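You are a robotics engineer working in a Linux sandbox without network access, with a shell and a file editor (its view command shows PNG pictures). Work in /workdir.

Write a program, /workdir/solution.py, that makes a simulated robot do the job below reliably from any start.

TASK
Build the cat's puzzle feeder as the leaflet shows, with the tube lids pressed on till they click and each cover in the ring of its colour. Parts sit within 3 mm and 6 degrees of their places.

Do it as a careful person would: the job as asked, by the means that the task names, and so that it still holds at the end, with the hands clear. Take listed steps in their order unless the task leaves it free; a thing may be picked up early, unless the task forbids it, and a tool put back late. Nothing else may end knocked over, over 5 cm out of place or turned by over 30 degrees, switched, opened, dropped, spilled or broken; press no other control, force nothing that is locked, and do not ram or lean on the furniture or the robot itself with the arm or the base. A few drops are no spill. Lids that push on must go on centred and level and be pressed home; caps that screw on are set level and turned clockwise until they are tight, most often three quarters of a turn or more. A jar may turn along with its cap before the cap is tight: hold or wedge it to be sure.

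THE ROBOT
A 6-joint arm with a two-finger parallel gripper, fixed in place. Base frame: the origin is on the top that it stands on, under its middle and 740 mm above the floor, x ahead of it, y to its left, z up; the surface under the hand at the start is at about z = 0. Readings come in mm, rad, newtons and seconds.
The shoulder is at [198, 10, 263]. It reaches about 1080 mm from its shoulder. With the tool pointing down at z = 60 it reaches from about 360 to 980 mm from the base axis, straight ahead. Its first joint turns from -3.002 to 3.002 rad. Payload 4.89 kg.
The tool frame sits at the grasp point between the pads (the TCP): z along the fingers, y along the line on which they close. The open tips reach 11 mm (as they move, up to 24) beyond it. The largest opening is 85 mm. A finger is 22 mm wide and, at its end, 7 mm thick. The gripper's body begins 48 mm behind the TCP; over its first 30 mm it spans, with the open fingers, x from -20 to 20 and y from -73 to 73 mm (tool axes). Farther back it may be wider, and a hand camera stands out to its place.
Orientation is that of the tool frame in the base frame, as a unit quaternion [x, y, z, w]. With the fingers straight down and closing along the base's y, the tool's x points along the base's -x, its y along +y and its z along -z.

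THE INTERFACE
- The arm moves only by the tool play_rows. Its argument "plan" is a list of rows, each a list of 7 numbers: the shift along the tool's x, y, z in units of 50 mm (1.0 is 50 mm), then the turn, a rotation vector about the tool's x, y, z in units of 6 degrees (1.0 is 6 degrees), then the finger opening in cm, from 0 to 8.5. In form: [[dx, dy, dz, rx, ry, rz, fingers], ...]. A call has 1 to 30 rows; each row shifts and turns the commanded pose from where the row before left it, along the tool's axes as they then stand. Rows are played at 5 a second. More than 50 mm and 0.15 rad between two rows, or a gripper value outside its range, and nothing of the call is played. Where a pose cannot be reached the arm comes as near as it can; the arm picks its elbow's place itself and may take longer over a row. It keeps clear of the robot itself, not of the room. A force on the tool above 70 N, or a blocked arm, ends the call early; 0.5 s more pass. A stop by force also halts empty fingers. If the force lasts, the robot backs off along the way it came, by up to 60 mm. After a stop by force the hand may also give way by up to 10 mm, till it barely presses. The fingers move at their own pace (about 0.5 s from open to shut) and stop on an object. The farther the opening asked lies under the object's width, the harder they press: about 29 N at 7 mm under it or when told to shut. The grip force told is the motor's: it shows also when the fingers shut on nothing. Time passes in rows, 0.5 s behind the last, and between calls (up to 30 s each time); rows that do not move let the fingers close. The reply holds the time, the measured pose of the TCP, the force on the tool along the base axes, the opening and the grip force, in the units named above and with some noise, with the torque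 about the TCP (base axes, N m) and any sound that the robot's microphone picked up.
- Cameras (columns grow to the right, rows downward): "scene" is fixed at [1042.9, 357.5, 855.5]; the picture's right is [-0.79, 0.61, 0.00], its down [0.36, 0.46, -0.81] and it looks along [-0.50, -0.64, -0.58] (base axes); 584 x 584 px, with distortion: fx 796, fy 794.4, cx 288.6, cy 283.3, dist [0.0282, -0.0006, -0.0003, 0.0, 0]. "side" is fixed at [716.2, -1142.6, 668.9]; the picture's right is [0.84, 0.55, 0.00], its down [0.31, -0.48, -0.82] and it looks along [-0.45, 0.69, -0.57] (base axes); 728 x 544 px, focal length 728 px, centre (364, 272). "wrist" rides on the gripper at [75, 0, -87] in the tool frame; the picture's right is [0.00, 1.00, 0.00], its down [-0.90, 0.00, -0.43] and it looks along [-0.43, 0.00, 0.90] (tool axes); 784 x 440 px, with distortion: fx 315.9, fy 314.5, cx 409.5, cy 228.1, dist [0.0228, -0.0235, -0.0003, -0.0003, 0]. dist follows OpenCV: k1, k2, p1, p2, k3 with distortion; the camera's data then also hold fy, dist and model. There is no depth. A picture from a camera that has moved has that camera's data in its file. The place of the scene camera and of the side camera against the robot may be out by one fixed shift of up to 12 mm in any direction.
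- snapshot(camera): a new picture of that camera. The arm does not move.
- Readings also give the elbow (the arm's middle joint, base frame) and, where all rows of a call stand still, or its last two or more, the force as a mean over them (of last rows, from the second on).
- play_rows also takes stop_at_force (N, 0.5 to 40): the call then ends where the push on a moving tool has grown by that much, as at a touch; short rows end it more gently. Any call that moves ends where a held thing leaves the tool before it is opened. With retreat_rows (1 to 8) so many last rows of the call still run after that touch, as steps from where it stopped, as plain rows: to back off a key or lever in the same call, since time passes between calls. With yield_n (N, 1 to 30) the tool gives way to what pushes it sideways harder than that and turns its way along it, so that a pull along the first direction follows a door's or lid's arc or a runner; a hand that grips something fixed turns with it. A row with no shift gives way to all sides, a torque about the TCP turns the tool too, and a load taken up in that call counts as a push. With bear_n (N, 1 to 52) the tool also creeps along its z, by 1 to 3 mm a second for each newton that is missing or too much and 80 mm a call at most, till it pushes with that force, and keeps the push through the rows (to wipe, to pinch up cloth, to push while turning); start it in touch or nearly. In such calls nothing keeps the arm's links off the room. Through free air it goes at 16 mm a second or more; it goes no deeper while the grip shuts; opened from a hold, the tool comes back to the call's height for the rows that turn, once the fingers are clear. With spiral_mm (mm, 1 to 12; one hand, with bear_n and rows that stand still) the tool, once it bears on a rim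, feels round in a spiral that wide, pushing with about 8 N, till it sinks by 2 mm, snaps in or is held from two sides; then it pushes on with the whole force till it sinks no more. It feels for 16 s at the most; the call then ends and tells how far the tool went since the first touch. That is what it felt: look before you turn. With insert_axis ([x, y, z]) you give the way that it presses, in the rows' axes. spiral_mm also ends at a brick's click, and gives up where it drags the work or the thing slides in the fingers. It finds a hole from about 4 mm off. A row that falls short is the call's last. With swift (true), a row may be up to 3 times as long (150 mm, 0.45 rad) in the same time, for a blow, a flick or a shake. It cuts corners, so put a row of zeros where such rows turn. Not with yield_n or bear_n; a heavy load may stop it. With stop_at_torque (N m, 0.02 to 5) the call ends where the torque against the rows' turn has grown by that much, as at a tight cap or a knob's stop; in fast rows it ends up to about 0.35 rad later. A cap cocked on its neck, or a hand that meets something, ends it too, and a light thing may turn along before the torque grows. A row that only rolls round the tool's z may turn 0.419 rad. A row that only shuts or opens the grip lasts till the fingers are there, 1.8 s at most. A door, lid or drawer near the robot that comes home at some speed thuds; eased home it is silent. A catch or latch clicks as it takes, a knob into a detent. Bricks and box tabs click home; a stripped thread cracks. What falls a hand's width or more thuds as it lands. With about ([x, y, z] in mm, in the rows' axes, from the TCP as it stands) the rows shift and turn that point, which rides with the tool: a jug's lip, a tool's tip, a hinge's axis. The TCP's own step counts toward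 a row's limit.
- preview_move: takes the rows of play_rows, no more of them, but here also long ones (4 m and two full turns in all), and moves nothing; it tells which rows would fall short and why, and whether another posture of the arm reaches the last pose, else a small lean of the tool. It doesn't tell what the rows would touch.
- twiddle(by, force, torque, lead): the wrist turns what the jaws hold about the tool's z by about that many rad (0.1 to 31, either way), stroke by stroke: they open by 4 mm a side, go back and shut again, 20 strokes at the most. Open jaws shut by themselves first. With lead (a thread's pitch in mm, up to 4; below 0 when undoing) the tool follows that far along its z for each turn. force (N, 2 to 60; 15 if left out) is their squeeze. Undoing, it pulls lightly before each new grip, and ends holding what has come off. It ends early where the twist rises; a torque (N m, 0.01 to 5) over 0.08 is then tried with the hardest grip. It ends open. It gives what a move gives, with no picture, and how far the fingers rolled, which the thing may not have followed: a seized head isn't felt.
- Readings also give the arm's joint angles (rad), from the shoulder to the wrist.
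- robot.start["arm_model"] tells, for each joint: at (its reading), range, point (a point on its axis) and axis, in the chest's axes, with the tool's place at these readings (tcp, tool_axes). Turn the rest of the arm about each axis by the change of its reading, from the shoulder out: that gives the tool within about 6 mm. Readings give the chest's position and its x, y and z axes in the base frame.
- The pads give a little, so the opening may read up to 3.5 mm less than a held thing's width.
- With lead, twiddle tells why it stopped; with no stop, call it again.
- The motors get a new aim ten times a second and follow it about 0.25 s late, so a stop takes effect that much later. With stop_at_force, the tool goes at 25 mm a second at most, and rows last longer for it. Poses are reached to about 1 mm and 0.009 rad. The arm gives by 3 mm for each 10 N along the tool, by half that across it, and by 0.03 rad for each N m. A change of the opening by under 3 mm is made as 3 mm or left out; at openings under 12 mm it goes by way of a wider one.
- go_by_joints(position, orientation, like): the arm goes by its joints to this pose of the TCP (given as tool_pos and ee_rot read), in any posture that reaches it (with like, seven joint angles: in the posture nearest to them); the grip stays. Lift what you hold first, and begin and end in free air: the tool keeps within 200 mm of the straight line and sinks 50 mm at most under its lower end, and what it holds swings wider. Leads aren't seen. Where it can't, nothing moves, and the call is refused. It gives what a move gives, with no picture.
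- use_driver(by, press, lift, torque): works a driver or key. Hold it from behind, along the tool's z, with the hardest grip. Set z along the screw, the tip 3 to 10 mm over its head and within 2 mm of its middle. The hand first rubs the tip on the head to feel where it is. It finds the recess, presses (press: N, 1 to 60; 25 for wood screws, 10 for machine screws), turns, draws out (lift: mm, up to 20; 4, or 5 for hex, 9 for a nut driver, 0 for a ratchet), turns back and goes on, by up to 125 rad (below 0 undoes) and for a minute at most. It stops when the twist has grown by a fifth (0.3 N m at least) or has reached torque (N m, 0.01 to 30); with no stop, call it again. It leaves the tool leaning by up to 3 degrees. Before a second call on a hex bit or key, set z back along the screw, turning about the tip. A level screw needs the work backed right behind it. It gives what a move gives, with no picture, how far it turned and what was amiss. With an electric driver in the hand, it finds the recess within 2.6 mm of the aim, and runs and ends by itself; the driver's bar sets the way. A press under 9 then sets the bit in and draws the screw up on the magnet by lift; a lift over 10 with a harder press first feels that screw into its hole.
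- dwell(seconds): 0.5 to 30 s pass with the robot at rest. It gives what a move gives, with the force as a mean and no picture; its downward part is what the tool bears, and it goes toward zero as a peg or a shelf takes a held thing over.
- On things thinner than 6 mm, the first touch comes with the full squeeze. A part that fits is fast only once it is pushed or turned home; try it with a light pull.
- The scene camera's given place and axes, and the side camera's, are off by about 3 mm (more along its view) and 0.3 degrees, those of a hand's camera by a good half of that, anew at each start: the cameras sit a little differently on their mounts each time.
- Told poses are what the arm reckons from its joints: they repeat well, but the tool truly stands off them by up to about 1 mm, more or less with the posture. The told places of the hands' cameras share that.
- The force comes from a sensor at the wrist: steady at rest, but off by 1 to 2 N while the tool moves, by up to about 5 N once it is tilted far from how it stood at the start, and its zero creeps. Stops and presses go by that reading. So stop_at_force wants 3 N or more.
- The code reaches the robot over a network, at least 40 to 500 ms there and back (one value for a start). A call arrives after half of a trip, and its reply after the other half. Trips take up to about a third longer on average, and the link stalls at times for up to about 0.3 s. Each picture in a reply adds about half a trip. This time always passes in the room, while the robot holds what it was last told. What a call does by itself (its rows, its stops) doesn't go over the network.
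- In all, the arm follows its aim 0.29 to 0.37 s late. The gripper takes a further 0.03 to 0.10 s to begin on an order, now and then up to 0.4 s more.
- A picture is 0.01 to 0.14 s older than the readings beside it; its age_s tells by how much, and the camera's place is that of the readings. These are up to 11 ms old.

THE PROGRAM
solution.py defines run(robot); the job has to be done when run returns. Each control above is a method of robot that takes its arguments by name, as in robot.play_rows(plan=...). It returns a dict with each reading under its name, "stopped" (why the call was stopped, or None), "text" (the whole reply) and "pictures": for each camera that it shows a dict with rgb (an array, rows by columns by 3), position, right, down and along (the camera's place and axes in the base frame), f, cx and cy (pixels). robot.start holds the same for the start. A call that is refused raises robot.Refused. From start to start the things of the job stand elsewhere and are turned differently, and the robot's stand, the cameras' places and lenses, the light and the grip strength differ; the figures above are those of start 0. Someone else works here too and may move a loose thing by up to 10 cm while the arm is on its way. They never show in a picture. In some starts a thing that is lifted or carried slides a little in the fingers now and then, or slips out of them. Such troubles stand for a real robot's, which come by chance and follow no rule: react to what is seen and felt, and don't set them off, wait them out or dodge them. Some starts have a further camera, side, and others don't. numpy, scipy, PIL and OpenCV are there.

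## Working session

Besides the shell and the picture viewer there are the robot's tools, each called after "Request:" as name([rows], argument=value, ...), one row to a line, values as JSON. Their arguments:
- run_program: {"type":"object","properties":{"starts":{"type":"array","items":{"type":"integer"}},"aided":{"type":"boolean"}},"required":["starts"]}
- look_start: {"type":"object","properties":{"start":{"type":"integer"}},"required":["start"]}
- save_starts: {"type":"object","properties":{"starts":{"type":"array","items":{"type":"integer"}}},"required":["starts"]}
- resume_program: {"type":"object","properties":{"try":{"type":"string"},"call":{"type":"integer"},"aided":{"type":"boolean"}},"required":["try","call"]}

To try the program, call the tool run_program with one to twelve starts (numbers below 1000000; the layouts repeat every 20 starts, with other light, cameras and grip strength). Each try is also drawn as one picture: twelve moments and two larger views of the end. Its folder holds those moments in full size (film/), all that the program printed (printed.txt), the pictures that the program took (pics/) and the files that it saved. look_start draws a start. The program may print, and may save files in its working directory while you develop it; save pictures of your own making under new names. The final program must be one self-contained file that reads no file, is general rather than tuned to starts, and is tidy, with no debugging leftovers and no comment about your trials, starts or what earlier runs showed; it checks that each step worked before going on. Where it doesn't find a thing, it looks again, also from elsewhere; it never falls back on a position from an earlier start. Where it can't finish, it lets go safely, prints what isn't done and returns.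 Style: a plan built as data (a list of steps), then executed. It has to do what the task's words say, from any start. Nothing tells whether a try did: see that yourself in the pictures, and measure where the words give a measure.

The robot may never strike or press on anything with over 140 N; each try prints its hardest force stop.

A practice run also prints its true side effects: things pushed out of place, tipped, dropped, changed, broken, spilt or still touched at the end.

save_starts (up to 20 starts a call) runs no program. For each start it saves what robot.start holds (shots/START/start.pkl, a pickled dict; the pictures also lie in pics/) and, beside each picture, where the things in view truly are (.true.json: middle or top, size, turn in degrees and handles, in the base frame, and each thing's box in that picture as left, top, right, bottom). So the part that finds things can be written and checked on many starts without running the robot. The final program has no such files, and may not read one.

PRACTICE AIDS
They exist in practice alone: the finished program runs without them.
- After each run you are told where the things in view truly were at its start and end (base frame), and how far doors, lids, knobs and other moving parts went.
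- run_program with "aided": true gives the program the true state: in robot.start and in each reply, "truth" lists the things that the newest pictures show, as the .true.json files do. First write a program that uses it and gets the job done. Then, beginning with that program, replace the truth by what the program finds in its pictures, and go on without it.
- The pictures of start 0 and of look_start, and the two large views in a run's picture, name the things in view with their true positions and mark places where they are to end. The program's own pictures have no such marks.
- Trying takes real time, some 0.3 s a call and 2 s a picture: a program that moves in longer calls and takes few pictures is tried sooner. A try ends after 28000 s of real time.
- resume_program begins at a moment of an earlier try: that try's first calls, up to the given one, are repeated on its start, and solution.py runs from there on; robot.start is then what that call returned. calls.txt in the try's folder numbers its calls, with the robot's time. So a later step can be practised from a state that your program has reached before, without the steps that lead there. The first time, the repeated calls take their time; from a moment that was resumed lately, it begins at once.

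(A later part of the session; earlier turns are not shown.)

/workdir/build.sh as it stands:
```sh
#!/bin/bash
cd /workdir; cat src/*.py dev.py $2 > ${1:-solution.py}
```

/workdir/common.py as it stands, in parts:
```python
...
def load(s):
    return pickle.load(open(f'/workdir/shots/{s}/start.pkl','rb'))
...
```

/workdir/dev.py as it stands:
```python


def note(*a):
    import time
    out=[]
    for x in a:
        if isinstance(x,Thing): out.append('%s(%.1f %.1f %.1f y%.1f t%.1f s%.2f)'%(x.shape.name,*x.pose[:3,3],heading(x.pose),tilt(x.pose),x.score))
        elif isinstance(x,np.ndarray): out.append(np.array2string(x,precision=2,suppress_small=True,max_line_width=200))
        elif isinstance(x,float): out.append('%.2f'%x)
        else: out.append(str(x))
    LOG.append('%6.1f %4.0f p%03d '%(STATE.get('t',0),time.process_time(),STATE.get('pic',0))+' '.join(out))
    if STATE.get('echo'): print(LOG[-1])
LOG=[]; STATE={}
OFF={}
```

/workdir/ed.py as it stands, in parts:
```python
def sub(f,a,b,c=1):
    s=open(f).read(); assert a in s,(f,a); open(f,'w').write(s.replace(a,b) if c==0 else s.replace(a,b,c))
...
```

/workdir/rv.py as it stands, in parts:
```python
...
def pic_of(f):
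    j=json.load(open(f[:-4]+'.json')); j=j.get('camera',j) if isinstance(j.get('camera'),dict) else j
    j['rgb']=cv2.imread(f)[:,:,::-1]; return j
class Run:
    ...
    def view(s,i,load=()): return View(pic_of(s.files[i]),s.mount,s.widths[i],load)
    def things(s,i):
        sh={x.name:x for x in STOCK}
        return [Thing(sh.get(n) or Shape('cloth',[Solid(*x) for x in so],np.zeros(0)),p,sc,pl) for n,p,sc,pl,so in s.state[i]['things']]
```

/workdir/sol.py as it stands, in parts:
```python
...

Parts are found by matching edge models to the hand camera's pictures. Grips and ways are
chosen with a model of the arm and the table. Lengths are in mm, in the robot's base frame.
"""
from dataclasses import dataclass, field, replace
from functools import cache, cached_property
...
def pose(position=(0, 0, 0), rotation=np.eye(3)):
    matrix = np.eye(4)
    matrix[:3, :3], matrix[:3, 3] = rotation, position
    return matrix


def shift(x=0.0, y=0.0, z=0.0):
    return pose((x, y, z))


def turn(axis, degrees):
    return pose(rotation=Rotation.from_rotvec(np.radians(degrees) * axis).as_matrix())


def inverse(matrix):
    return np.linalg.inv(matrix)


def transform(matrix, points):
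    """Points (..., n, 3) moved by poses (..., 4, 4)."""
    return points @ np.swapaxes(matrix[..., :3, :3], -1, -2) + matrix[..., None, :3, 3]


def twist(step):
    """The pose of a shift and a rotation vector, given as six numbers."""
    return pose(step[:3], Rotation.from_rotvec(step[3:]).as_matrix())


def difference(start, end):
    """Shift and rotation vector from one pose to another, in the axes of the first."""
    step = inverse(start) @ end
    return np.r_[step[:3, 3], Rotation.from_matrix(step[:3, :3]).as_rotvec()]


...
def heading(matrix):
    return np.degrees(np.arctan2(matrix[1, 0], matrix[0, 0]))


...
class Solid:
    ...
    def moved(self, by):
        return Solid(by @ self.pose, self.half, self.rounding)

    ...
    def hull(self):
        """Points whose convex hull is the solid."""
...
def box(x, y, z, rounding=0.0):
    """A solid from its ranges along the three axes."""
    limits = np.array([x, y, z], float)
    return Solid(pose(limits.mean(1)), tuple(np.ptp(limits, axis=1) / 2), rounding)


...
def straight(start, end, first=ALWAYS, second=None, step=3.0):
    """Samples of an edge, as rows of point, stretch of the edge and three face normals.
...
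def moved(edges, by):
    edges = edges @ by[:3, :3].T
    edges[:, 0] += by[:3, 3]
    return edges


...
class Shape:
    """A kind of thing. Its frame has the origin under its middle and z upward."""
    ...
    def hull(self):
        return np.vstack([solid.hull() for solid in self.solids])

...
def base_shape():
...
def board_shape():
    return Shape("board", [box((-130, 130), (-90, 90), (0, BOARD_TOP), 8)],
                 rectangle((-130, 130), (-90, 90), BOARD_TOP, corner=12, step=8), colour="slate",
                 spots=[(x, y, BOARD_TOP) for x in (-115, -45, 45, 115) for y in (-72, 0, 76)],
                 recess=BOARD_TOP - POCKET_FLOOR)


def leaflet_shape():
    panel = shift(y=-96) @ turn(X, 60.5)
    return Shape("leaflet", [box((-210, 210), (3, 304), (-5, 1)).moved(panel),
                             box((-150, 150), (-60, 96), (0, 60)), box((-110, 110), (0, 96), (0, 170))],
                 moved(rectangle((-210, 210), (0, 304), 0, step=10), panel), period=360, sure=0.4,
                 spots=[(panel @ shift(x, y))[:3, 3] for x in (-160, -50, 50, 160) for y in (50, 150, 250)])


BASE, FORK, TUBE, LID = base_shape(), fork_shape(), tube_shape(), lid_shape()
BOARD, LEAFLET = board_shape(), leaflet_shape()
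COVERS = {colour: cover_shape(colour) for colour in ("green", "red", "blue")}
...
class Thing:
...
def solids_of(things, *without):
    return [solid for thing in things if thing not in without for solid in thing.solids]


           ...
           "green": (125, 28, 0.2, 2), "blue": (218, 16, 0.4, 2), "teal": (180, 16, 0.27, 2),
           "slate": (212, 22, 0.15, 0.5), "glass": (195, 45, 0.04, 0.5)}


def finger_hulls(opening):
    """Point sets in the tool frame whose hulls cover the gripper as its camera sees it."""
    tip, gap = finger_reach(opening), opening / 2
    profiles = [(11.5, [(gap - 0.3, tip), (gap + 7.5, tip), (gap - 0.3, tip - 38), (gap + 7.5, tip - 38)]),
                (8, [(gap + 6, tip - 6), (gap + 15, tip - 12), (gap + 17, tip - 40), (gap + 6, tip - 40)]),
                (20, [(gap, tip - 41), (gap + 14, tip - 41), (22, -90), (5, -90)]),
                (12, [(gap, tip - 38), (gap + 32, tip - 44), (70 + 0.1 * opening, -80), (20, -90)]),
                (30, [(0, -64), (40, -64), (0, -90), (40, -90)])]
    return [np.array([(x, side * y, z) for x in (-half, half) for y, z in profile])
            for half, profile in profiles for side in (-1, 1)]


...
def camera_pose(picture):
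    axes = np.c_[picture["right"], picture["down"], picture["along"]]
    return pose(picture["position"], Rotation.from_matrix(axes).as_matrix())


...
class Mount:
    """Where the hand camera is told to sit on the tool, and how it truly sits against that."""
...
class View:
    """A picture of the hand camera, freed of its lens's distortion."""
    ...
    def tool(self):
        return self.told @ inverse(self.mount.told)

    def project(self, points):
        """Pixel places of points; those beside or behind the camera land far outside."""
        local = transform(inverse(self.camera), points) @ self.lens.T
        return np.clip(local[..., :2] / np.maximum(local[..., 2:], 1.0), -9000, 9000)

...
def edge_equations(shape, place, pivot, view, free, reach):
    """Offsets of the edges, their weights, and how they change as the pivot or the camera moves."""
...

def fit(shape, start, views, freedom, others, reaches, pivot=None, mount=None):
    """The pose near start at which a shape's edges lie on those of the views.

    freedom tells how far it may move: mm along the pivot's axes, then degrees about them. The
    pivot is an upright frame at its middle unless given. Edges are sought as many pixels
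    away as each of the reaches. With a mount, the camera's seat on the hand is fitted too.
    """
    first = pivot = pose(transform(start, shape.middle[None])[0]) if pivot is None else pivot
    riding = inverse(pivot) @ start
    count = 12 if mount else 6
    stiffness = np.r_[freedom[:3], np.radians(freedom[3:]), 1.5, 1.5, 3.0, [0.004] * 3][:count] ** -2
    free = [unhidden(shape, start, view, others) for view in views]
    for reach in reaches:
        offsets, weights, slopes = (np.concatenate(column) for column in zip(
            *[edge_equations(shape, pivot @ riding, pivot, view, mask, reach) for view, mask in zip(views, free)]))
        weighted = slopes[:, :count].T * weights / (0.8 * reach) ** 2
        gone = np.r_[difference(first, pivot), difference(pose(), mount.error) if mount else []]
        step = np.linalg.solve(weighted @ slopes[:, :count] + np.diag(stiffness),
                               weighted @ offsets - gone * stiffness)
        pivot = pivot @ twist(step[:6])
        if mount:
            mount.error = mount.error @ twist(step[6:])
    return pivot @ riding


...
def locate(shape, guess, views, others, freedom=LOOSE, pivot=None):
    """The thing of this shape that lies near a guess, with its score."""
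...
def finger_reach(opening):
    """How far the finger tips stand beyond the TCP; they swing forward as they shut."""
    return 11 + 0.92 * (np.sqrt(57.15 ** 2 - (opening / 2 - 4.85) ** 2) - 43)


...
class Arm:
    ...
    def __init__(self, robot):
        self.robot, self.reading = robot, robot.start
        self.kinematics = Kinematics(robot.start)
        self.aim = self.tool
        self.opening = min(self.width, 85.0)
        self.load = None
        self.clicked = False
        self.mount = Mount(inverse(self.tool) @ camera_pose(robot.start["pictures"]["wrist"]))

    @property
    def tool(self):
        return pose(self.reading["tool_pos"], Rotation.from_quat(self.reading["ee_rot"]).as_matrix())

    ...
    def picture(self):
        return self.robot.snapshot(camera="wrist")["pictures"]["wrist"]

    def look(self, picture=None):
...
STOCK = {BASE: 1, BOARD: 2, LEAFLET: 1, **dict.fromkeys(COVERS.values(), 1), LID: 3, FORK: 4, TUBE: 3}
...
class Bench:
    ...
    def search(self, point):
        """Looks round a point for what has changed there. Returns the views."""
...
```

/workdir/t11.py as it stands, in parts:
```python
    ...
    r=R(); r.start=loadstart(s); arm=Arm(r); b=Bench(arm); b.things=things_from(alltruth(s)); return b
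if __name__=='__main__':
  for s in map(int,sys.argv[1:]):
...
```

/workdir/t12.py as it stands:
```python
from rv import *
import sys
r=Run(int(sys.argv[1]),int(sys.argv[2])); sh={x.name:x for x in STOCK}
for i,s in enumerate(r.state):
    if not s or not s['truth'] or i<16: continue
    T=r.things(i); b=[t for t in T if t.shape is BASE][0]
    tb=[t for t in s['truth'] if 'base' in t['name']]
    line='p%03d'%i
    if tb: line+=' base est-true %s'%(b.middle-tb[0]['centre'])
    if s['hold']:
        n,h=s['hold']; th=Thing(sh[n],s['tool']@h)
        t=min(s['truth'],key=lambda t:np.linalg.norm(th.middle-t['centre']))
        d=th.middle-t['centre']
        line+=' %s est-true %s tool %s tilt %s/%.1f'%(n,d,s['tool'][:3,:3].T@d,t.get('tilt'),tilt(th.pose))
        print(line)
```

```bash
cd /workdir; sed -n '/STEP green cover/,/STEP blue cover/p' runs/018_start4/log.txt | cut -c13-170 | head -70; python3 t12.py 18 4 | cut -c1-170 | tail -9
```

```text
p086 STEP green cover 1
p088 measure green cover(177.8 -990.1 0.1 y-0.5 t0.5 s0.70) green cover(177.4 -990.3 -0.0 y-0.5 t0.0 s0.80) 2
p088 confirms 0.80 1.00
p088 grip green cover(177.4 -990.3 -0.0 y-0.5 t0.0 s0.80) lean 22.50 rel 22.50 hold [ 4.75 -0.   44.45]
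p088 closed 17.60 [-1.82 -1.04 -1.12]
p089 in hand 0.37 0.40  change [-2.64 -0.67  0.  ] [-0.03 -0.04 -0.11] apart [-0.64 -1.39 -1.08] [ 0.24 -0.08  0.19]
p090 in hand 0.40 0.41  change [-3.03 -0.52  0.  ] [-0.05 -0.05 -0.15] apart [-0.79 -1.3  -0.96] [-0.72  0.49 -0.32]
p090 measure base(325.3 -552.4 -0.1 y92.6 t0.1 s0.83) base(325.4 -552.4 -0.1 y92.6 t0.1 s0.69) 1
p091 in hand 0.41 0.41  change [-2.89 -0.59  0.  ] [0.01 0.03 0.08] apart [-0.7  -1.22 -1.01] [-0.26  0.27  0.23]
p091 measure base(325.4 -552.4 -0.1 y92.6 t0.1 s0.69) base(325.5 -552.3 -0.1 y92.5 t0.1 s0.75) 2
p091 lower [0. 0.] [-0.18  0.48  6.45] [0.  1.6 1.2]
p091 push [0.02 0.18 6.75] [-1.9  3.5  4.5] False
p091 push [0.12 0.18 6.65] [-3.2  5.5  8.5] False
p091 lower [1.5 0. ] [0.02 0.13 0.95] [-0.1  0.6  1.6]
p093 measure base(325.5 -552.3 -0.1 y92.5 t0.1 s0.75) base(325.7 -552.3 -0.1 y92.6 t0.1 s0.84) 2
p093 measure green cover(364.2 -471.1 17.0 y17.7 t0.0 s0.80) green cover(364.6 -473.1 16.6 y17.8 t0.0 s0.76) 2
p093 in seat green cover [-0.58 -0.55 -0.39] 0.00 0.00
p093 STEP red cover 1
p095 measure red cover(402.5 -746.8 6.0 y-0.0 t0.0 s0.79) red cover(402.8 -747.1 5.9 y-0.0 t0.0 s0.87) 2
p095 confirms 0.92 1.00
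p095 grip red cover(402.8 -747.1 5.9 y-0.0 t0.0 s0.87) lean 0.00 rel 0.00 hold [ 0.   -0.   46.89]
p095 closed 17.60 [-0.55 -0.01  1.19]
p096 in hand 0.59 0.60  change [-0.27 -0.76 -0.  ] [ 0.02 -0.06  0.01] apart [-2.39  0.04  0.97] [ 0.35 13.34 -0.27]
p097 in hand 0.58 0.58  change [-0.48 -0.8  -0.  ] [ 0.01 -0.02  0.  ] apart [ 0.19  0.03 -0.03] [ 0.18 -0.45  0.24]
p097 measure base(325.7 -552.3 -0.1 y92.6 t0.1 s0.84) base(325.2 -552.8 -0.1 y92.6 t0.1 s0.76) 1
p098 in hand 0.52 0.52  change [-0.34 -0.83 -0.  ] [ 0.01 -0.06  0.01] apart [-3.9  -0.24 -0.49] [ 0.06 18.01  0.37]
p098 measure base(325.2 -552.8 -0.1 y92.6 t0.1 s0.76) base(325.4 -553.0 -0.1 y92.6 t0.1 s0.74) 2
p098 lower [0. 0.] [-0.18 -0.07  6.11] [0.2 0.7 1.5]
p098 push [-0.18  0.03  6.01] [0.  1.4 4. ] False
p098 push [0.32 0.23 5.71] [-0.7  5.2  9.5] False
p098 lower [1.5 0. ] [ 0.02 -0.34  6.41] [ 0.  -0.1  0.5]
p098 push [-0.48  0.16  6.21] [ 0.  -0.6  2.5] False
p098 push [-0.18  0.46  5.91] [-2.1 -0.1  5.8] False
p098 push [0.32 0.36 5.61] [-3.3  2.1 11.1] False
p098 lower [-1.5  0. ] [ 0.42 -0.6   6.21] [0.1 0.2 0.9]
p098 push [ 0.02 -0.1   6.21] [ 1.2 -0.4  3.5] False
p098 push [0.22 0.7  5.41] [2.5 0.8 6.5] False
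p098 push [0.52 0.5  5.31] [ 1.8  4.4 10.7] False
p098 lower [0.  1.5] [ 0.05 -0.37  5.91] [0.5 0.2 1.4]
p098 push [ 0.55 -0.07  5.91] [-1.1 -0.2  3.7] False
p098 push [0.15 0.13 5.61] [-0.3  0.   7.4] False
p098 push [0.15 0.43 5.81] [ 0.7  0.5 10. ] False
p098 lower [ 0.  -1.5] [-0.01  0.13  4.51] [0.  0.9 1.1]
p098 push [-0.01  0.13  4.51] [-0.4  1.3  3.7] False
p098 push [0.09 0.13 4.41] [-2.8  5.2  9.6] False
p098 lower [1.5 1.5] [-0.15 -0.44  5.71] [0.3 0.2 1.5]
p098 push [-0.15 -0.44  5.71] [0.1 0.8 3.8] False
p098 push [-0.15 -0.14  5.61] [-1.1 -0.9  7.1] False
p098 push [-0.25 -0.04  5.51] [-1.5 -0.5  9.4] False
p098 lower [-1.5  1.5] [0.25 0.2  5.61] [0.5 0.3 1. ]
p098 push [-0.25  0.7   5.61] [ 1.2 -0.5  3.9] False
p098 push [-0.05  0.1   5.51] [0.5 4.  8.9] False
p098 lower [-1.5 -1.5] [0.78 0.5  4.71] [1.3 0.  1. ]
p098 push [-0.32  0.3   5.31] [3.7 1.6 4.6] False
p098 push [-0.22  0.1   5.21] [3.  3.4 7.6] False
p098 push [0.58 0.2  4.61] [ 4.4  5.2 11.6] False
p098 lower [ 1.5 -1.5] [-0.01 -0.04  5.81] [-0.1  0.1  1.6]
p098 push [-0.01 -0.04  5.71] [-0.6  0.7  4.3] False
p098 push [-0.71 -0.44  5.11] [-2.8  0.7  7.7] False
p098 push [-0.41 -0.44  4.91] [-4.3 -0.2 10.7] False
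p098 lower [3. 0.] [0.42 0.09 5.21] [-0.3 -0.1  1.3]
p098 push [0.42 0.09 5.21] [-0.3  0.3  3.5] False
p098 push [0.22 0.09 5.11] [0.1 4.2 8.6] False
p098 lower [-3.  0.] [-0.18  0.37  6.21] [0.1 0.4 1. ]
p098 push [-0.18  0.37  6.11] [-0.1  0.9  3.5] False
p098 push [ 1.02 -0.63  5.41] [1.3 2.6 7.4] False
p098 push [ 0.82 -0.43  5.41] [ 5.2 -0.1 10.1] False
p098 lower [0. 3.] [ 0.38 -0.07  5.71] [0.1 0.  1. ]
p098 push [0.38 0.03 5.71] [0.1 0.8 3.4] False
p098 push [ 0.38 -0.47  5.61] [1.3 2.8 8.1] False
p089 base est-true [ 0.31 -0.41 -0.1 ] green cover est-true [ 1.31  3.47 -0.41] tool [ 3.53 -0.63 -1.03] tilt 0/0.0
p090 base est-true [ 0.31 -0.41 -0.1 ] green cover est-true [-0.88  1.65  1.29] tool [ 0.82 -1.22 -1.73] tilt 0/0.3
p091 base est-true [ 0.36 -0.43 -0.1 ] green cover est-true [-0.61  1.47  0.94] tool [ 0.85 -0.92 -1.36] tilt 0/0.3
p096 base est-true [ 0.69 -0.35 -0.1 ] red cover est-true [-0.15  0.44 -0.3 ] tool [-0.15 -0.44  0.31] tilt 1/0.1
p097 base est-true [ 0.69 -0.35 -0.1 ] red cover est-true [-0.48  0.36 -0.2 ] tool [-0.46 -0.38  0.2 ] tilt 1/0.3
p098 base est-true [ 0.22 -0.85 -0.1 ] red cover est-true [-0.57  0.64 -0.6 ] tool [-0.54 -0.66  0.6 ] tilt 1/0.1
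p103 base est-true [ 0.19 -1.17 -0.1 ] blue cover est-true [-0.55 -0.42  0.06] tool [-0.64 -0.26 -0.06] tilt 0/0.0
p104 base est-true [ 0.19 -1.17 -0.1 ] blue cover est-true [-0.3   0.67  0.06] tool [ 0.11 -0.73 -0.06] tilt 0/0.1
p105 base est-true [ 0.17 -0.97 -0.1 ] blue cover est-true [-0.55  0.46  0.26] tool [-0.21 -0.68 -0.26] tilt 0/0.1
```

```bash
cd /workdir; cat rv.py; cat > t22.py <<'E'
from rv import *
import sys,re
sh={x.name:x for x in STOCK}
for n,s in [(int(a.split(':')[0]),int(a.split(':')[1])) for a in sys.argv[1:]]:
    r=Run(n,s); log=open(r.d+'/log.txt').read().split('\n') if hasattr(r,'d') else None
    pics=sorted({int(re.search(r' p(\d+) ',l).group(1)) for l in log if ' lower [0. 0.]' in l or ' hook ' in l})
    out=[]
    for p in pics:
        st=r.state[p]; 
        if not st['truth'] or not st['hold']: continue
        # state after the picture: next snapshot has updated things; use the calls
        name,h=st['hold']; th=Thing(sh[name],st['tool']@h)
        t=min(st['truth'],key=lambda t:np.linalg.norm(th.middle-t['centre']))
        T=r.things(p)
        if name=='lid': c=min([x for x in T if x.shape is TUBE],key=lambda x:np.linalg.norm(x.middle-th.middle))
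        else: c=[x for x in T if x.shape is BASE][0]
        tc=min(st['truth'],key=lambda t:np.linalg.norm(c.middle-t['centre']))
        R=st['tool'][:3,:3]
        e1=R.T@(th.middle-t['centre']); e2=R.T@(c.middle-tc['centre'])
        out.append((name[:4],h[1,3],*e1[:2],*e2[:2]))
    a=np.array([o[1:] for o in out])
    print(n,s,'mount',st['mount'][1][:3,3].round(2),'holdy %.2f'%a[:,0].mean(),'held err',a[:,1:3].mean(0).round(2),a[:,1:3].std(0).round(2),'carrier err',a[:,3:].mean(0).round(2),a[:,3:].std(0).round(2),
      'rms diff',np.sqrt(((a[:,1:3]-a[:,3:])**2).mean(0)).round(2),'y if 0: %.2f'%np.sqrt(((a[:,2]-a[:,0]-a[:,4])**2).mean()))
E
export OMP_NUM_THREADS=1 OPENBLAS_NUM_THREADS=1; python3 t22.py 18:0 18:1 18:2 18:3 18:4 18:5
```

```text
from ds import *
import json,re,os
def run_dir(n,s): return glob.glob(f'/workdir/runs/{n:03d}_start{s}')[0]
def pic_of(f):
    j=json.load(open(f[:-4]+'.json')); j=j.get('camera',j) if isinstance(j.get('camera'),dict) else j
    j['rgb']=cv2.imread(f)[:,:,::-1]; return j
class Run:
    def __init__(s,n,st):
        s.d=run_dir(n,st); s.files=sorted(glob.glob(s.d+'/pics/*_wrist.png'),key=lambda f:int(os.path.basename(f).split('_')[0]))
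        s.widths=[85]+pickle.load(open(s.d+'/widths.pkl','rb'))
        s.state=[None]+pickle.load(open(s.d+'/state.pkl','rb')) if os.path.exists(s.d+'/state.pkl') else None
        from common import load
        if s.state: s.mount=Mount(*s.state[-1]['mount'])
        else:
            st0=load(st); tool=pose(st0['tool_pos'],Rotation.from_quat(st0['ee_rot']).as_matrix())
            s.mount=Mount(inverse(tool)@camera_pose(pic_of(s.files[0])))
            l=[l for l in open(s.d+'/log.txt') if ' mount ' in l][0]
            a,b=[np.array(x.split(),float) for x in re.findall(r'\[(.*?)\]',l)]
            s.mount.error=twist(np.r_[a,np.radians(b)])
            s.mount.balance=balance([s.view(i) for i in range(1,10)])
    def view(s,i,load=()): return View(pic_of(s.files[i]),s.mount,s.widths[i],load)
    def things(s,i):
        sh={x.name:x for x in STOCK}
        return [Thing(sh.get(n) or Shape('cloth',[Solid(*x) for x in so],np.zeros(0)),p,sc,pl) for n,p,sc,pl,so in s.state[i]['things']]
18 0 mount [-1.01  0.6  -3.05] holdy -0.61 held err [-0.07 -0.64] [0.35 0.3 ] carrier err [-0.52 -0.13] [0.54 0.57] rms diff [0.75 0.8 ] y if 0: 0.62
18 1 mount [-0.92  0.43  2.96] holdy -0.24 held err [-1.18  0.11] [0.57 0.4 ] carrier err [0.2  0.75] [0.8  1.01] rms diff [1.55 0.97] y if 0: 0.79
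18 2 mount [-1.31  0.11  2.3 ] holdy -1.06 held err [ 0.64 -1.03] [0.44 0.3 ] carrier err [-0.83 -0.6 ] [0.49 0.88] rms diff [1.58 1.06] y if 0: 1.10
18 3 mount [ 0.19 -1.1  -1.61] holdy 0.53 held err [0.64 0.47] [0.38 0.3 ] carrier err [ 0.4  -0.44] [0.76 0.8 ] rms diff [0.98 1.17] y if 0: 0.90
18 4 mount [-0.73  1.1  -1.1 ] holdy -0.55 held err [-0.27 -0.68] [0.45 0.38] carrier err [-0.4   0.32] [0.48 0.3 ] rms diff [0.76 1.13] y if 0: 0.71
18 5 mount [-0.    0.48 -2.65] holdy -0.64 held err [-1.18 -0.77] [0.47 0.3 ] carrier err [-0.47  0.15] [0.54 0.56] rms diff [1.01 1.16] y if 0: 0.71
```

```bash
cd /workdir; cat > t23.py <<'E'
from rv import *
ims=[]
for s in (0,1,2,5):
    r=Run(18,s); v=r.view(2)
    im=v.rgb.clip(0,255).astype(np.uint8)
    p=v.project(transform(v.tool,np.array([[0,0,11.]])))[0]; print(p,r.widths[2])
    ims.append(cv2.resize(im[170:440,180:640],None,fx=1.7,fy=1.7,interpolation=cv2.INTER_CUBIC))
cv2.imwrite('tmp/a.png',np.vstack([np.hstack(ims[:2]),np.hstack(ims[2:])])[:,:,::-1])
E
python3 t23.py
```

```text
[413.29 291.51] 85.2
[411.06 292.87] 85.0
[414.22 297.61] 85.1
[409.26 290.35] 85.0
```

View /workdir/tmp/a.png

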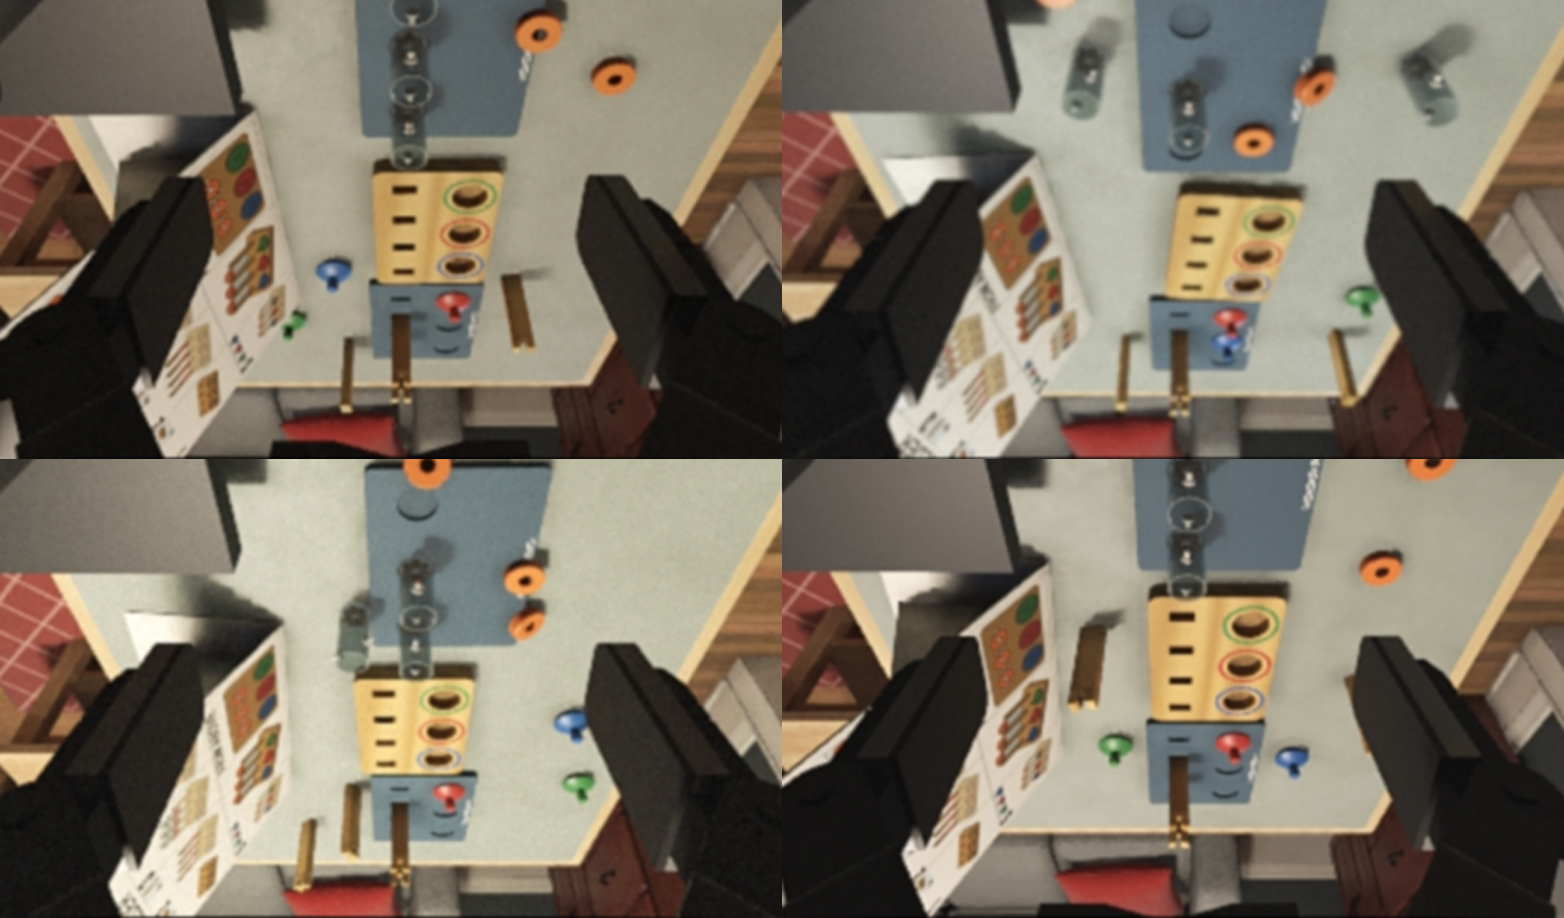

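```bash
cd /workdir; ./build.sh sol.py; cat ds.py | head -30; cat > t24.py <<'E'
from rv import *
from common import load
import copy
def finger_shape(gap=42.5,thick=7.2,tip=11.0,half=11.0):
    e=[];lab=[]
    for s in (-1,1):
        for k,x in enumerate([straight((half,s*(gap+1),tip),(half,s*(gap+thick-1),tip),step=0.7),
            straight((-half+1,s*gap,tip),(half-1,s*gap,tip),step=1.5),
            straight((-half,s*gap,tip-2),(-half,s*gap,tip-26),step=2),
            straight((half,s*(gap+thick),tip-1),(half,s*(gap+thick),tip-9),step=1.5)]):
            e.append(x); lab+=[k+4*(s>0)]*len(x)
    return Shape('f',[box((-1,1),(-1,1),(0,1))],np.vstack(e)),np.array(lab)
def bare(v):
    b=copy.copy(v); b.clear=np.ones_like(v.clear); return b
def fit_fingers(F,views,mount):
    stiff=np.r_[1.5,1.5,3,[0.004]*3]**-2
    for reach in (10,8,6,4,3,2,1.5,1.5):
        o,w,s=(np.concatenate(c) for c in zip(*[edge_equations(F,v.tool,v.tool,bare(v),True,reach) for v in views]))
        W=s[:,6:].T*w/(0.8*reach)**2*5
        g=difference(pose(),mount.error)
        mount.error=mount.error@twist(np.linalg.solve(W@s[:,6:]+np.diag(stiff),W@o-g*stiff))
    return o,w
if __name__=='__main__':
    F,lab=finger_shape(); E=[];R=[]
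    for s in range(40):
        if s==34: continue
        st=load(s); tool=pose(st['tool_pos'],Rotation.from_quat(st['ee_rot']).as_matrix()); p=st['pictures']['wrist']
        m=Mount(inverse(tool)@camera_pose(p)); v=View(p,m,85)
        o,w=fit_fingers(F,[v],m)
        # where the finger middle appears shifted, in tool axes
        c=inverse(m.told@m.error); mid=np.array([0,0,5,1.])
        d=(m.told@c@mid-mid)[:3]
        E.append(d); R.append([np.average(o[lab==k],weights=w[lab==k]+1e-6) for k in range(8)])
    E=np.array(E); print('mean',E.mean(0),'std',E.std(0),'median',np.median(E,0)); print(np.median(R,0),np.std(R,0))
    for s in range(6):
        r=Run(18,s); old=r.mount.error.copy(); m=r.mount
        vs=[r.view(i) for i in range(1,16)]
        mid=np.array([0,0,5,1.]); d0=(m.told@inverse(m.told@m.error)@mid-mid)[:3]
        o,w=fit_fingers(F,vs,m); L=np.tile(lab,len(vs))
        d=(m.told@inverse(m.told@m.error)@mid-mid)[:3]
        print(s,'fingers-base',d-d0,[round(np.average(o[L==k],weights=w[L==k]),2) for k in range(8)])
E
export OMP_NUM_THREADS=1 OPENBLAS_NUM_THREADS=1; python3 t24.py
```

```text
import pickle, glob, numpy as np, cv2
def dataset(s):
    f=sorted(glob.glob(f'/workdir/runs/*_start{s}/data.pkl'))[0]
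    return pickle.load(open(f,'rb'))
STARTS=[1,2,5,7,9,10,12,13,17]
def montage(ims,c,name='a',maxw=1600):
    ims=[np.clip(i,0,255).astype(np.uint8) for i in ims]
    while len(ims)%c: ims.append(ims[0]*0)
    M=np.vstack([np.hstack(ims[i:i+c]) for i in range(0,len(ims),c)])
    if M.shape[1]>maxw: M=cv2.resize(M,None,fx=maxw/M.shape[1],fy=maxw/M.shape[1],interpolation=cv2.INTER_AREA)
    cv2.imwrite(f'/workdir/tmp/{name}.png',M[:,:,::-1])
import sol
from sol import *
exec(open('/workdir/devworld.py').read())
def views_of(D,mount=None):
    st=D['start']
    if mount is None:
        tool=pose(st['tool_pos'],Rotation.from_quat(st['ee_rot']).as_matrix())
        mount=Mount(inverse(tool)@camera_pose(st['pictures']['wrist']))
    V=[]
    for l in D['log']:
        v=View(l['pic'],mount,l['last']['grip_width']); v.tag=l['tag']; V.append(v)
    return V,mount
def crop(v,c,half=60,scale=3):
    p=v.project(np.asarray(c,float)[None])[0]
    M=np.array([[scale,0,-(p[0]-half)*scale],[0,scale,-(p[1]-half)*scale]])
    return cv2.warpAffine(v.rgb,M,(2*half*scale,2*half*scale),flags=cv2.INTER_CUBIC),M
def overlay(im,M,v,shape,P,col=(0,255,255)):
    eye=transform(inverse(P),v.camera[None,:3,3])
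    pts,al,seen=shape.outline(eye)
mean [ 0.82 -0.42  0.47] std [1.56 1.01 1.98] median [ 0.76 -0.36  0.52]
[-0.2   0.01  0.08 -1.65  0.03 -0.02 -0.08  1.5 ] [1.07 0.08 0.14 0.68 1.17 0.1  0.16 0.8 ]
0 fingers-base [ 0.42 -0.53 -0.62] [np.float64(0.06), np.float64(0.01), np.float64(0.11), np.float64(-1.45), np.float64(0.17), np.float64(-0.02), np.float64(-0.15), np.float64(1.38)]
1 fingers-base [-0.58 -0.13 -0.11] [np.float64(-0.2), np.float64(0.01), np.float64(0.08), np.float64(-1.0), np.float64(-0.17), np.float64(0.0), np.float64(-0.09), np.float64(1.9)]
2 fingers-base [ 0.9  -0.93 -0.71] [np.float64(-0.04), np.float64(0.02), np.float64(0.17), np.float64(-1.2), np.float64(-0.21), np.float64(-0.02), np.float64(-0.13), np.float64(1.62)]
3 fingers-base [ 1.    0.58 -0.61] [np.float64(0.12), np.float64(0.02), np.float64(0.11), np.float64(-1.33), np.float64(0.27), np.float64(-0.02), np.float64(-0.13), np.float64(1.51)]
4 fingers-base [ 0.48 -0.62 -0.39] [np.float64(-0.53), np.float64(0.02), np.float64(0.1), np.float64(-1.75), np.float64(-0.19), np.float64(0.0), np.float64(-0.08), np.float64(1.44)]
5 fingers-base [-0.42 -0.58 -0.63] [np.float64(0.33), np.float64(0.02), np.float64(0.08), np.float64(-1.13), np.float64(-0.1), np.float64(-0.0), np.float64(-0.09), np.float64(1.46)]
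```

```bash
cd /workdir; cat ed.py; cat > e5.py <<'E'
from ed import *
sub('src/20_shapes.py','''BASE, FORK, TUBE, LID = base_shape()''','''def fingers_shape(tip=TIP):
    """The outline of the open finger pads in the tool frame."""
    edges = [straight((start[0], side * start[1], start[2]), (end[0], side * end[1], end[2]), step=1.2)
             for side in (-1, 1)
             for start, end in [((11, 43.5, tip), (11, 48.5, tip)), ((-10, 42.5, tip), (10, 42.5, tip)),
                                ((-11, 42.5, tip - 2), (-11, 42.5, tip - 26))]]
    return Shape("fingers", [], np.vstack(edges))


BASE, FORK, TUBE, LID = base_shape()''')
sub('src/20_shapes.py','BOARD, LEAFLET = board_shape(), leaflet_shape()','BOARD, LEAFLET, FINGERS = board_shape(), leaflet_shape(), fingers_shape()')
sub('src/20_shapes.py','def fingers_shape(tip=TIP)','def fingers_shape(tip=11.0)')
sub('src/40_fit.py','''def fit(shape, start''','''def finger_equations(view, reach):
    """The same for the open fingers, which tell of the camera alone."""
    unmasked = copy(view)
    unmasked.clear = np.ones_like(view.clear)
    offsets, weights, slopes = edge_equations(FINGERS, view.tool, view.tool, unmasked, True, reach ** 1.4)
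    return offsets, 8 * weights, slopes * np.repeat([0, 1], 6)


def fit(shape, start''')
sub('src/40_fit.py','''        offsets, weights, slopes = (np.concatenate(column) for column in zip(
            *[edge_equations(shape, pivot @ riding, pivot, view, mask, reach) for view, mask in zip(views, free)]))
''','''        equations = [edge_equations(shape, pivot @ riding, pivot, view, mask, reach)
                     for view, mask in zip(views, free)]
        equations += [finger_equations(view, reach) for view in views if mount]
        offsets, weights, slopes = (np.concatenate(column) for column in zip(*equations))
''')
sub('src/10_head.py','from dataclasses','from copy import copy\nfrom dataclasses')
E
python3 e5.py; ./build.sh sol.py; cat > t25.py <<'E'
"""replay calibration and the last two looks before each seating; error of held part against its carrier"""
from rv import *
import sys,re
sh={x.name:x for x in STOCK}
def calibrated(r,tip):
    sol.FINGERS=fingers_shape(tip); m=r.mount; m.error=pose()
    base=[t for t in r.things(16) if t.shape is BASE][0]; others=solids_of(r.things(16),)
    others=solids_of([t for t in r.things(16) if t.shape is not BASE])
    for idx in (range(1,10),range(10,16)):
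        vs=[r.view(i) for i in idx]
        flat = shift(*base.pose[:2, 3]) @ turn(Z, heading(base.pose))
        base.pose=fit(BASE, flat, vs, (8, 8, 0.2, 0.1, 0.1, 4), others,(6, 5, 4, 3, 3, 2, 2, 1.5, 1.5, 1.5), mount=m)
def near(truth,p): return np.array(min(truth,key=lambda t:np.linalg.norm(p-t['centre']))['centre'])
def evaluate(r,yfree=0.5,zfree=0.02,nviews=2):
    log=open(r.d+'/log.txt').read().split('\n'); out=[]
    pics=sorted({int(re.search(r' p(\d+) ',l).group(1)) for l in log if ' lower [0. 0.]' in l or ' hook ' in l})
    for p in pics:
        st=r.state[p]
        if not st['truth'] or not st['hold']: continue
        name,h=st['hold']; shape=sh[name]; h=h.copy(); h[1,3]=0
        v=r.view(p); pinch=v.tool@shift(z=finger_reach(r.widths[p])-8)
        f=locate(shape,v.tool@h,[v],[],(2,yfree,0.02,0.1,0.2,1),pinch)
        hid=[s.moved(inverse(v.tool)@f.pose).hull() for s in shape.solids]
        vs=[r.view(i,hid) for i in range(p-nviews+1,p+1)]
        T=r.things(p); 
        c=min([x for x in T if x.shape is TUBE and x.placed],key=lambda x:np.linalg.norm(x.middle-f.middle)) if name=='lid' else [x for x in T if x.shape is BASE][0]
        oth=solids_of([t for t in T if t is not c and (t.placed or not t.shape.pinches)])
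        g=locate(c.shape,c.pose,vs,oth,(4,4,zfree if c.shape is BASE else 0.02,0.01,0.01,3))
        R=turn(Z,heading(v.tool))[:3,:3].T
        out.append((name[-4:],*(R@(f.middle-near(st['truth'],f.middle))),*(R@(g.middle-near(st['truth'],g.middle)))))
    return out
if __name__=='__main__':
    tip=float(sys.argv[1]); kw=eval('dict(%s)'%sys.argv[2]); A=[];N=[]
    for s in range(6):
        r=Run(18,s)
        if tip: calibrated(r,tip)
        o=evaluate(r,**kw); a=np.array([x[1:] for x in o]); A.append(a); N+=[x[0] for x in o]
        print(s,r.mount.error[:3,3].round(1),'held',np.median(a[:,:3],0).round(2),'carrier',np.median(a[:,3:],0).round(2),'rms',np.sqrt(((a[:,:2]-a[:,3:5])**2).mean(0)).round(2))
    A=np.vstack(A); N=np.array(N); d=A[:,:2]-A[:,3:5]
    for n in sorted(set(N)): print(n,(N==n).sum(),'mean',d[N==n].mean(0).round(2),'std',d[N==n].std(0).round(2),'held',A[N==n,:3].mean(0).round(2),'carrier',A[N==n,3:].mean(0).round(2))
    print('all rms',np.sqrt((d**2).mean(0)).round(2))
E
export OMP_NUM_THREADS=1 OPENBLAS_NUM_THREADS=1; (python3 t25.py 0 "" > tmp/o1.txt 2>&1 &  python3 t25.py 11 "" > tmp/o2.txt 2>&1; wait); cat tmp/o1.txt tmp/o2.txt
```

```text
def sub(f,a,b,c=1):
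    s=open(f).read(); assert a in s,(f,a); open(f,'w').write(s.replace(a,b) if c==0 else s.replace(a,b,c))
def cut(f,a,b,new):
    s=open(f).read(); i=s.index(a); j=s.index(b,i+1) if b else len(s); open(f,'w').write(s[:i]+new+s[j:])
0 [-1.   0.6 -3. ] held [-0.6  -0.28  0.21] carrier [-0.54 -0.05 -0.08] rms [0.68 0.47]
1 [-0.9  0.4  3. ] held [-0.43 -1.27 -0.19] carrier [ 0.2  -1.23 -0.05] rms [0.69 0.38]
2 [-1.3  0.1  2.3] held [-0.58  0.7   0.13] carrier [-0.74  0.92 -0.01] rms [0.48 0.47]
3 [ 0.2 -1.1 -1.6] held [-0.03  0.52  0.33] carrier [ 0.38  0.1  -0.02] rms [0.64 0.45]
4 [-0.7  1.1 -1.1] held [-0.73 -0.53 -0.18] carrier [-0.56 -0.41 -0.1 ] rms [0.65 0.42]
5 [-0.   0.5 -2.6] held [-0.84 -0.25 -0.02] carrier [-0.54 -0.24 -0.04] rms [0.76 0.42]
fork 24 mean [-0.04 -0.24] std [0.55 0.42] held [-0.28 -0.14  0.11] carrier [-0.24  0.09 -0.03]
lid 18 mean [-0.61 -0.18] std [0.51 0.38] held [-1.12 -0.45 -0.63] carrier [-0.51 -0.27 -0.13]
over 6 mean [0.28 0.02] std [0.84 0.32] held [-0.09 -0.6   0.06] carrier [-0.37 -0.62 -0.1 ]
tube 19 mean [-0.3   0.15] std [0.48 0.41] held [-0.35  0.03  0.09] carrier [-0.05 -0.12 -0.05]
all rms [0.66 0.44]
0 [ 0.1  1.1 -2.4] held [-0.83 -0.75  0.21] carrier [-0.7  -0.38 -0.08] rms [0.57 0.7 ]
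1 [-0.7 -0.2  2.9] held [ 0.05 -1.33 -0.19] carrier [ 0.36 -1.26 -0.05] rms [0.65 0.37]
2 [0.6 1.2 3.2] held [-0.88 -0.21  0.18] carrier [-1.01  0.52 -0.02] rms [0.55 0.74]
3 [-0.8  0.2 -0.8] held [-0.43  1.11  0.33] carrier [ 0.53  0.25 -0.02] rms [0.92 0.86]
4 [ 0.4  1.8 -0.6] held [-0.96 -1.11 -0.19] carrier [-0.68 -0.74 -0.1 ] rms [0.68 0.54]
5 [ 1.  -0.2 -2.2] held [-0.13 -0.7   0.02] carrier [-0.56 -0.51 -0.05] rms [0.78 0.46]
fork 24 mean [-0.09 -0.28] std [0.69 0.61] held [-0.3  -0.47  0.12] carrier [-0.21 -0.19 -0.03]
lid 18 mean [-0.51 -0.18] std [0.48 0.39] held [-1.06 -0.79 -0.63] carrier [-0.55 -0.61 -0.13]
over 6 mean [ 0.14 -0.33] std [0.74 0.34] held [-0.35 -1.13  0.09] carrier [-0.49 -0.79 -0.1 ]
tube 19 mean [-0.21 -0.19] std [0.62 0.72] held [-0.34 -0.28  0.1 ] carrier [-0.13 -0.09 -0.05]
all rms [0.69 0.62]
```

```bash
cd /workdir; cat > t26.py <<'E'
from rv import *
for s in (0,1,2,3):
    r=Run(18,s); D=[]
    for p in range(5,100,3):
        v=r.view(p); d=difference(r.state[p]['tool'],v.tool); D.append(np.r_[d[:3],np.degrees(d[3:])])
    D=np.array(D); print(s,D.mean(0).round(2),D.std(0).round(2))
print(r.mount.told.round(4)); print(pic_of(r.files[20]).keys()); print({k:v for k,v in pic_of(r.files[20]).items() if k!='rgb'})
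c=pickle.load(open(r.d+'/calls.pkl','rb')); print(c[30][3]['text'][:700])
E
python3 t26.py
```

```text
0 [-0.43  0.72 -0.11  0.03  0.05  0.  ] [0.5  0.46 0.16 0.05 0.04 0.05]
1 [ 1.15  0.6  -0.26  0.1   0.06 -0.01] [0.74 0.62 0.17 0.05 0.05 0.05]
2 [-0.98  0.97  0.12 -0.07  0.01  0.02] [0.67 0.82 0.21 0.05 0.05 0.06]
3 [-0.65 -0.71  0.01  0.02  0.03  0.03] [0.67 0.66 0.2  0.07 0.05 0.06]
[[  0.    -0.9   -0.43  75.8 ]
 [  1.    -0.     0.     0.3 ]
 [ -0.    -0.43   0.9  -86.3 ]
 [  0.     0.     0.     1.  ]]
dict_keys(['position', 'right', 'down', 'along', 'f', 'cx', 'cy', 'fy', 'dist', 'model', 'age_s', 'rgb'])
{'position': [374.1, -586.4, 231.7], 'right': [0.0857, -0.9963, 0.0002], 'down': [-0.8979, -0.0772, 0.4333], 'along': [-0.4316, -0.0374, -0.9013], 'f': 315.9, 'cx': 409.5, 'cy': 228.1, 'fy': 314.5, 'dist': [0.0228, -0.0235, -0.0003, -0.0003, 0], 'model': 'radial', 'age_s': 0.034}
time_s: 138.9
tool_pos: [299.3, -592.9, 131.1]
ee_rot: [0.999, 0.043, 0.002, 0.002]
ft_force: [2.9, -1.9, 1.9]
ft_torque: [-0.15, -0.11, -0.03]
grip_width: 16.0
finger_force: 17.8
joint angles: [-1.4, 0.555, 0.0, 1.714, 2.271, 1.567, 1.658]
elbow: [105.1, -219.2, 624.0]
joints allow a turn about the tool's z of: [1.396, -4.712]
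chest position: [-0.0, 0.0, 263.1]
chest axes: [[1.0, 0.0, 0.0], [0.0, 1.0, 0.0], [0.0, 0.0, 1.0]]
```

```bash
cd /workdir; cat > t26.py <<'E'
from rv import *
for s in range(6):
    r=Run(18,s); A=[];B=[]
    for p in range(1,len(r.state)):
        cam=camera_pose(pic_of(r.files[p])); T=r.state[p]['tool']
        A.append(np.c_[T[:3,:3],np.eye(3)]); B.append(cam[:3,3]-T[:3,3])
    A=np.vstack(A);B=np.concatenate(B); x=np.linalg.lstsq(A,B,rcond=None)[0]; res=(A@x-B).reshape(-1,3)
    print(s,'tool',x[:3].round(2),'base',x[3:].round(2),'res',res.std(0).round(2),'told',r.mount.told[:3,3].round(2))
E
python3 t26.py
```

```text
0 tool [ 75.06   0.02 -87.31] base [-0.36 -0.61 -0.72] res [0.22 0.19 0.16] told [ 75.3  -0.7 -86.4]
1 tool [ 75.09   0.01 -87.21] base [ 0.89 -0.5  -0.96] res [0.2  0.19 0.2 ] told [ 74.1  -0.4 -86. ]
2 tool [ 75.08   0.   -87.43] base [-0.77 -0.69 -1.21] res [0.19 0.19 0.2 ] told [ 75.8  -0.8 -86.3]
3 tool [ 75.04  -0.01 -87.41] base [-0.85  0.47 -1.09] res [0.17 0.18 0.17] told [ 75.8   0.3 -86.3]
4 tool [ 75.06   0.01 -87.11] base [ 0.   -0.98 -0.8 ] res [0.17 0.16 0.19] told [ 75.2  -0.8 -86.2]
5 tool [ 75.08   0.02 -87.36] base [ 0.59 -0.51 -0.86] res [0.17 0.17 0.18] told [ 74.4  -0.5 -86.5]
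```

```bash
cd /workdir; cat > e5.py <<'E'
from ed import *
sub('src/60_arm.py','''        self.mount = Mount(inverse(self.tool) @ camera_pose(robot.start["pictures"]["wrist"]))
''','''        facing = inverse(self.tool) @ camera_pose(robot.start["pictures"]["wrist"])
        self.mount = Mount(pose(CAMERA_PLACE, facing[:3, :3]))
        self.camera_gaps = []
''')
sub('src/60_arm.py','''        return self.robot.snapshot(camera="wrist")["pictures"]["wrist"]
''','''        """A picture, with its camera's place freed of the fixed shift against the arm's readings."""
        picture = self.robot.snapshot(camera="wrist")["pictures"]["wrist"]
        self.camera_gaps.append((self.tool @ self.mount.told)[:3, 3] - picture["position"])
        return {**picture, "position": picture["position"] + np.median(self.camera_gaps, 0)}
''')
sub('src/30_view.py','''def finger_hulls''','''CAMERA_PLACE = (75.0, 0.0, -87.0)       # in the tool frame


def finger_hulls''')
sub('src/30_view.py','''0.04, 0.5)}


CAMERA_PLACE''','''0.04, 0.5)}

CAMERA_PLACE''')
sub('rv.py','''    def view(s,i,load=()): return View(pic_of(s.files[i]),s.mount,s.widths[i],load)''','''        if s.state:
            s.mount.told=pose(CAMERA_PLACE,s.mount.told[:3,:3])
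            s.gap=np.median([(s.state[p]['tool']@s.mount.told)[:3,3]-json.load(open(s.files[p][:-4]+'.json')).get('position') for p in range(1,min(len(s.state),40))],0)
    def pic(s,i):
        p=pic_of(s.files[i]); p['position']=p['position']+s.gap; return p
    def view(s,i,load=()): return View(s.pic(i),s.mount,s.widths[i],load)''')
sub('t25.py','''def calibrated(r,tip):
    sol.FINGERS=fingers_shape(tip); m=r.mount; m.error=pose()''','''FE=sol.finger_equations
def calibrated(r,tip,bz=0.2):
    sol.FINGERS=fingers_shape(tip); m=r.mount; m.error=pose()
    sol.finger_equations=FE if tip>0 else lambda v,re:(np.zeros(0), np.zeros(0), np.zeros((0, 12)))''')
sub('t25.py','(8, 8, 0.2, 0.1, 0.1, 4)','(8, 8, bz, 0.1, 0.1, 4)')
sub('t25.py','''mount=m)
''','''mount=m)
    r.bz=base.pose[2,3]
''')
sub('t25.py',"if tip: calibrated(r,tip)","calibrated(r,tip,float(sys.argv[3]))")
sub('t25.py',"round(1),'held'","round(1),'bz %.2f'%r.bz,r.gap.round(1),'held'")
sub('t25.py',"        oth=","        c.pose=shift(z=r.bz-[x for x in T if x.shape is BASE][0].pose[2,3])@c.pose; oth=")
sub('t25.py',"h[1,3]=0","h[1,3]=0; h[2,3]-=r.bz")
E
python3 e5.py; ./build.sh sol.py; export OMP_NUM_THREADS=1 OPENBLAS_NUM_THREADS=1; (python3 t25.py -1 "" 0.2 > tmp/o1.txt 2>&1 &  python3 t25.py 11 "" 2 > tmp/o2.txt 2>&1; wait); cat tmp/o1.txt tmp/o2.txt
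```

```text
0 [-1.   0.4 -2.7] bz -0.02 [0.3 0.6 0.4] held [-0.32 -0.   -0.01] carrier [-0.12  0.19 -0.03] rms [0.73 0.46]
1 [-0.9  0.1  3.6] bz 0.01 [-0.9  0.4  0.7] held [-0.37 -0.32 -0.43] carrier [ 0.47 -0.39  0.  ] rms [0.82 0.38]
2 [-1.3 -0.2  3. ] bz 0.02 [0.7 0.6 0.8] held [0.07 0.25 0.27] carrier [-0.16  0.36  0.02] rms [0.52 0.51]
3 [ 0.2 -1.4 -1. ] bz 0.00 [ 0.9 -0.5  0.7] held [ 0.01 -0.26  0.33] carrier [ 0.53 -0.51 -0.  ] rms [0.65 0.45]
4 [-0.7  0.8 -0.4] bz -0.01 [-0.   1.   0.7] held [-0.16  0.   -0.26] carrier [ 0.33 -0.08 -0.02] rms [0.69 0.38]
5 [-0.   0.3 -2.2] bz -0.00 [-0.6  0.5  0.4] held [-0.37  0.25 -0.08] carrier [-0.06  0.25 -0.01] rms [0.8  0.41]
fork 24 mean [-0.1 -0.2] std [0.56 0.42] held [-0.23  0.14  0.04] carrier [-0.13  0.34 -0.01]
lid 18 mean [-0.74 -0.09] std [0.53 0.38] held [-0.64 -0.19 -0.75] carrier [ 0.1  -0.1  -0.07]
over 6 mean [0.16 0.06] std [0.85 0.32] held [ 0.17  0.02 -0.07] carrier [ 0.01 -0.03 -0.02]
tube 19 mean [-0.37  0.13] std [0.5  0.41] held [-0.1  -0.04  0.03] carrier [ 0.27 -0.17 -0.  ]
all rms [0.72 0.43]
0 [-1.2  0.5 -1.9] bz -0.86 [0.3 0.6 0.4] held [-0.6   0.12 -0.85] carrier [-0.34  0.1  -0.87] rms [0.75 0.36]
1 [-1.5  0.5  4.1] bz -0.39 [-0.9  0.4  0.7] held [-0.79  0.04 -0.84] carrier [ 0.22 -0.25 -0.4 ] rms [1.02 0.35]
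2 [-0.9 -0.2  3.6] bz -0.60 [0.7 0.6 0.8] held [-0.19  0.09 -0.3 ] carrier [-0.33  0.05 -0.6 ] rms [0.45 0.48]
3 [-0.3 -1.1 -0.4] bz -0.62 [ 0.9 -0.5  0.7] held [-0.33  0.01 -0.29] carrier [ 0.54 -0.67 -0.62] rms [0.84 0.66]
4 [-1.   1.2  0.1] bz -0.51 [-0.   1.   0.7] held [-0.52  0.17 -0.77] carrier [ 0.18 -0.   -0.51] rms [0.88 0.44]
5 [ 0.1  0.4 -1.6] bz -0.67 [-0.6  0.5  0.4] held [-0.63  0.2  -0.76] carrier [-0.11  0.12 -0.67] rms [0.85 0.38]
fork 24 mean [-0.46  0.02] std [0.58 0.42] held [-0.55  0.21 -0.56] carrier [-0.1   0.19 -0.61]
lid 18 mean [-0.79 -0.03] std [0.53 0.4 ] held [-0.97 -0.05 -1.35] carrier [-0.17 -0.02 -0.66]
over 6 mean [0.03 0.14] std [0.77 0.3 ] held [-0.21  0.15 -0.68] carrier [-0.23  0.01 -0.68]
tube 19 mean [-0.63  0.36] std [0.54 0.4 ] held [-0.41  0.1  -0.58] carrier [ 0.21 -0.26 -0.61]
all rms [0.83 0.44]
```

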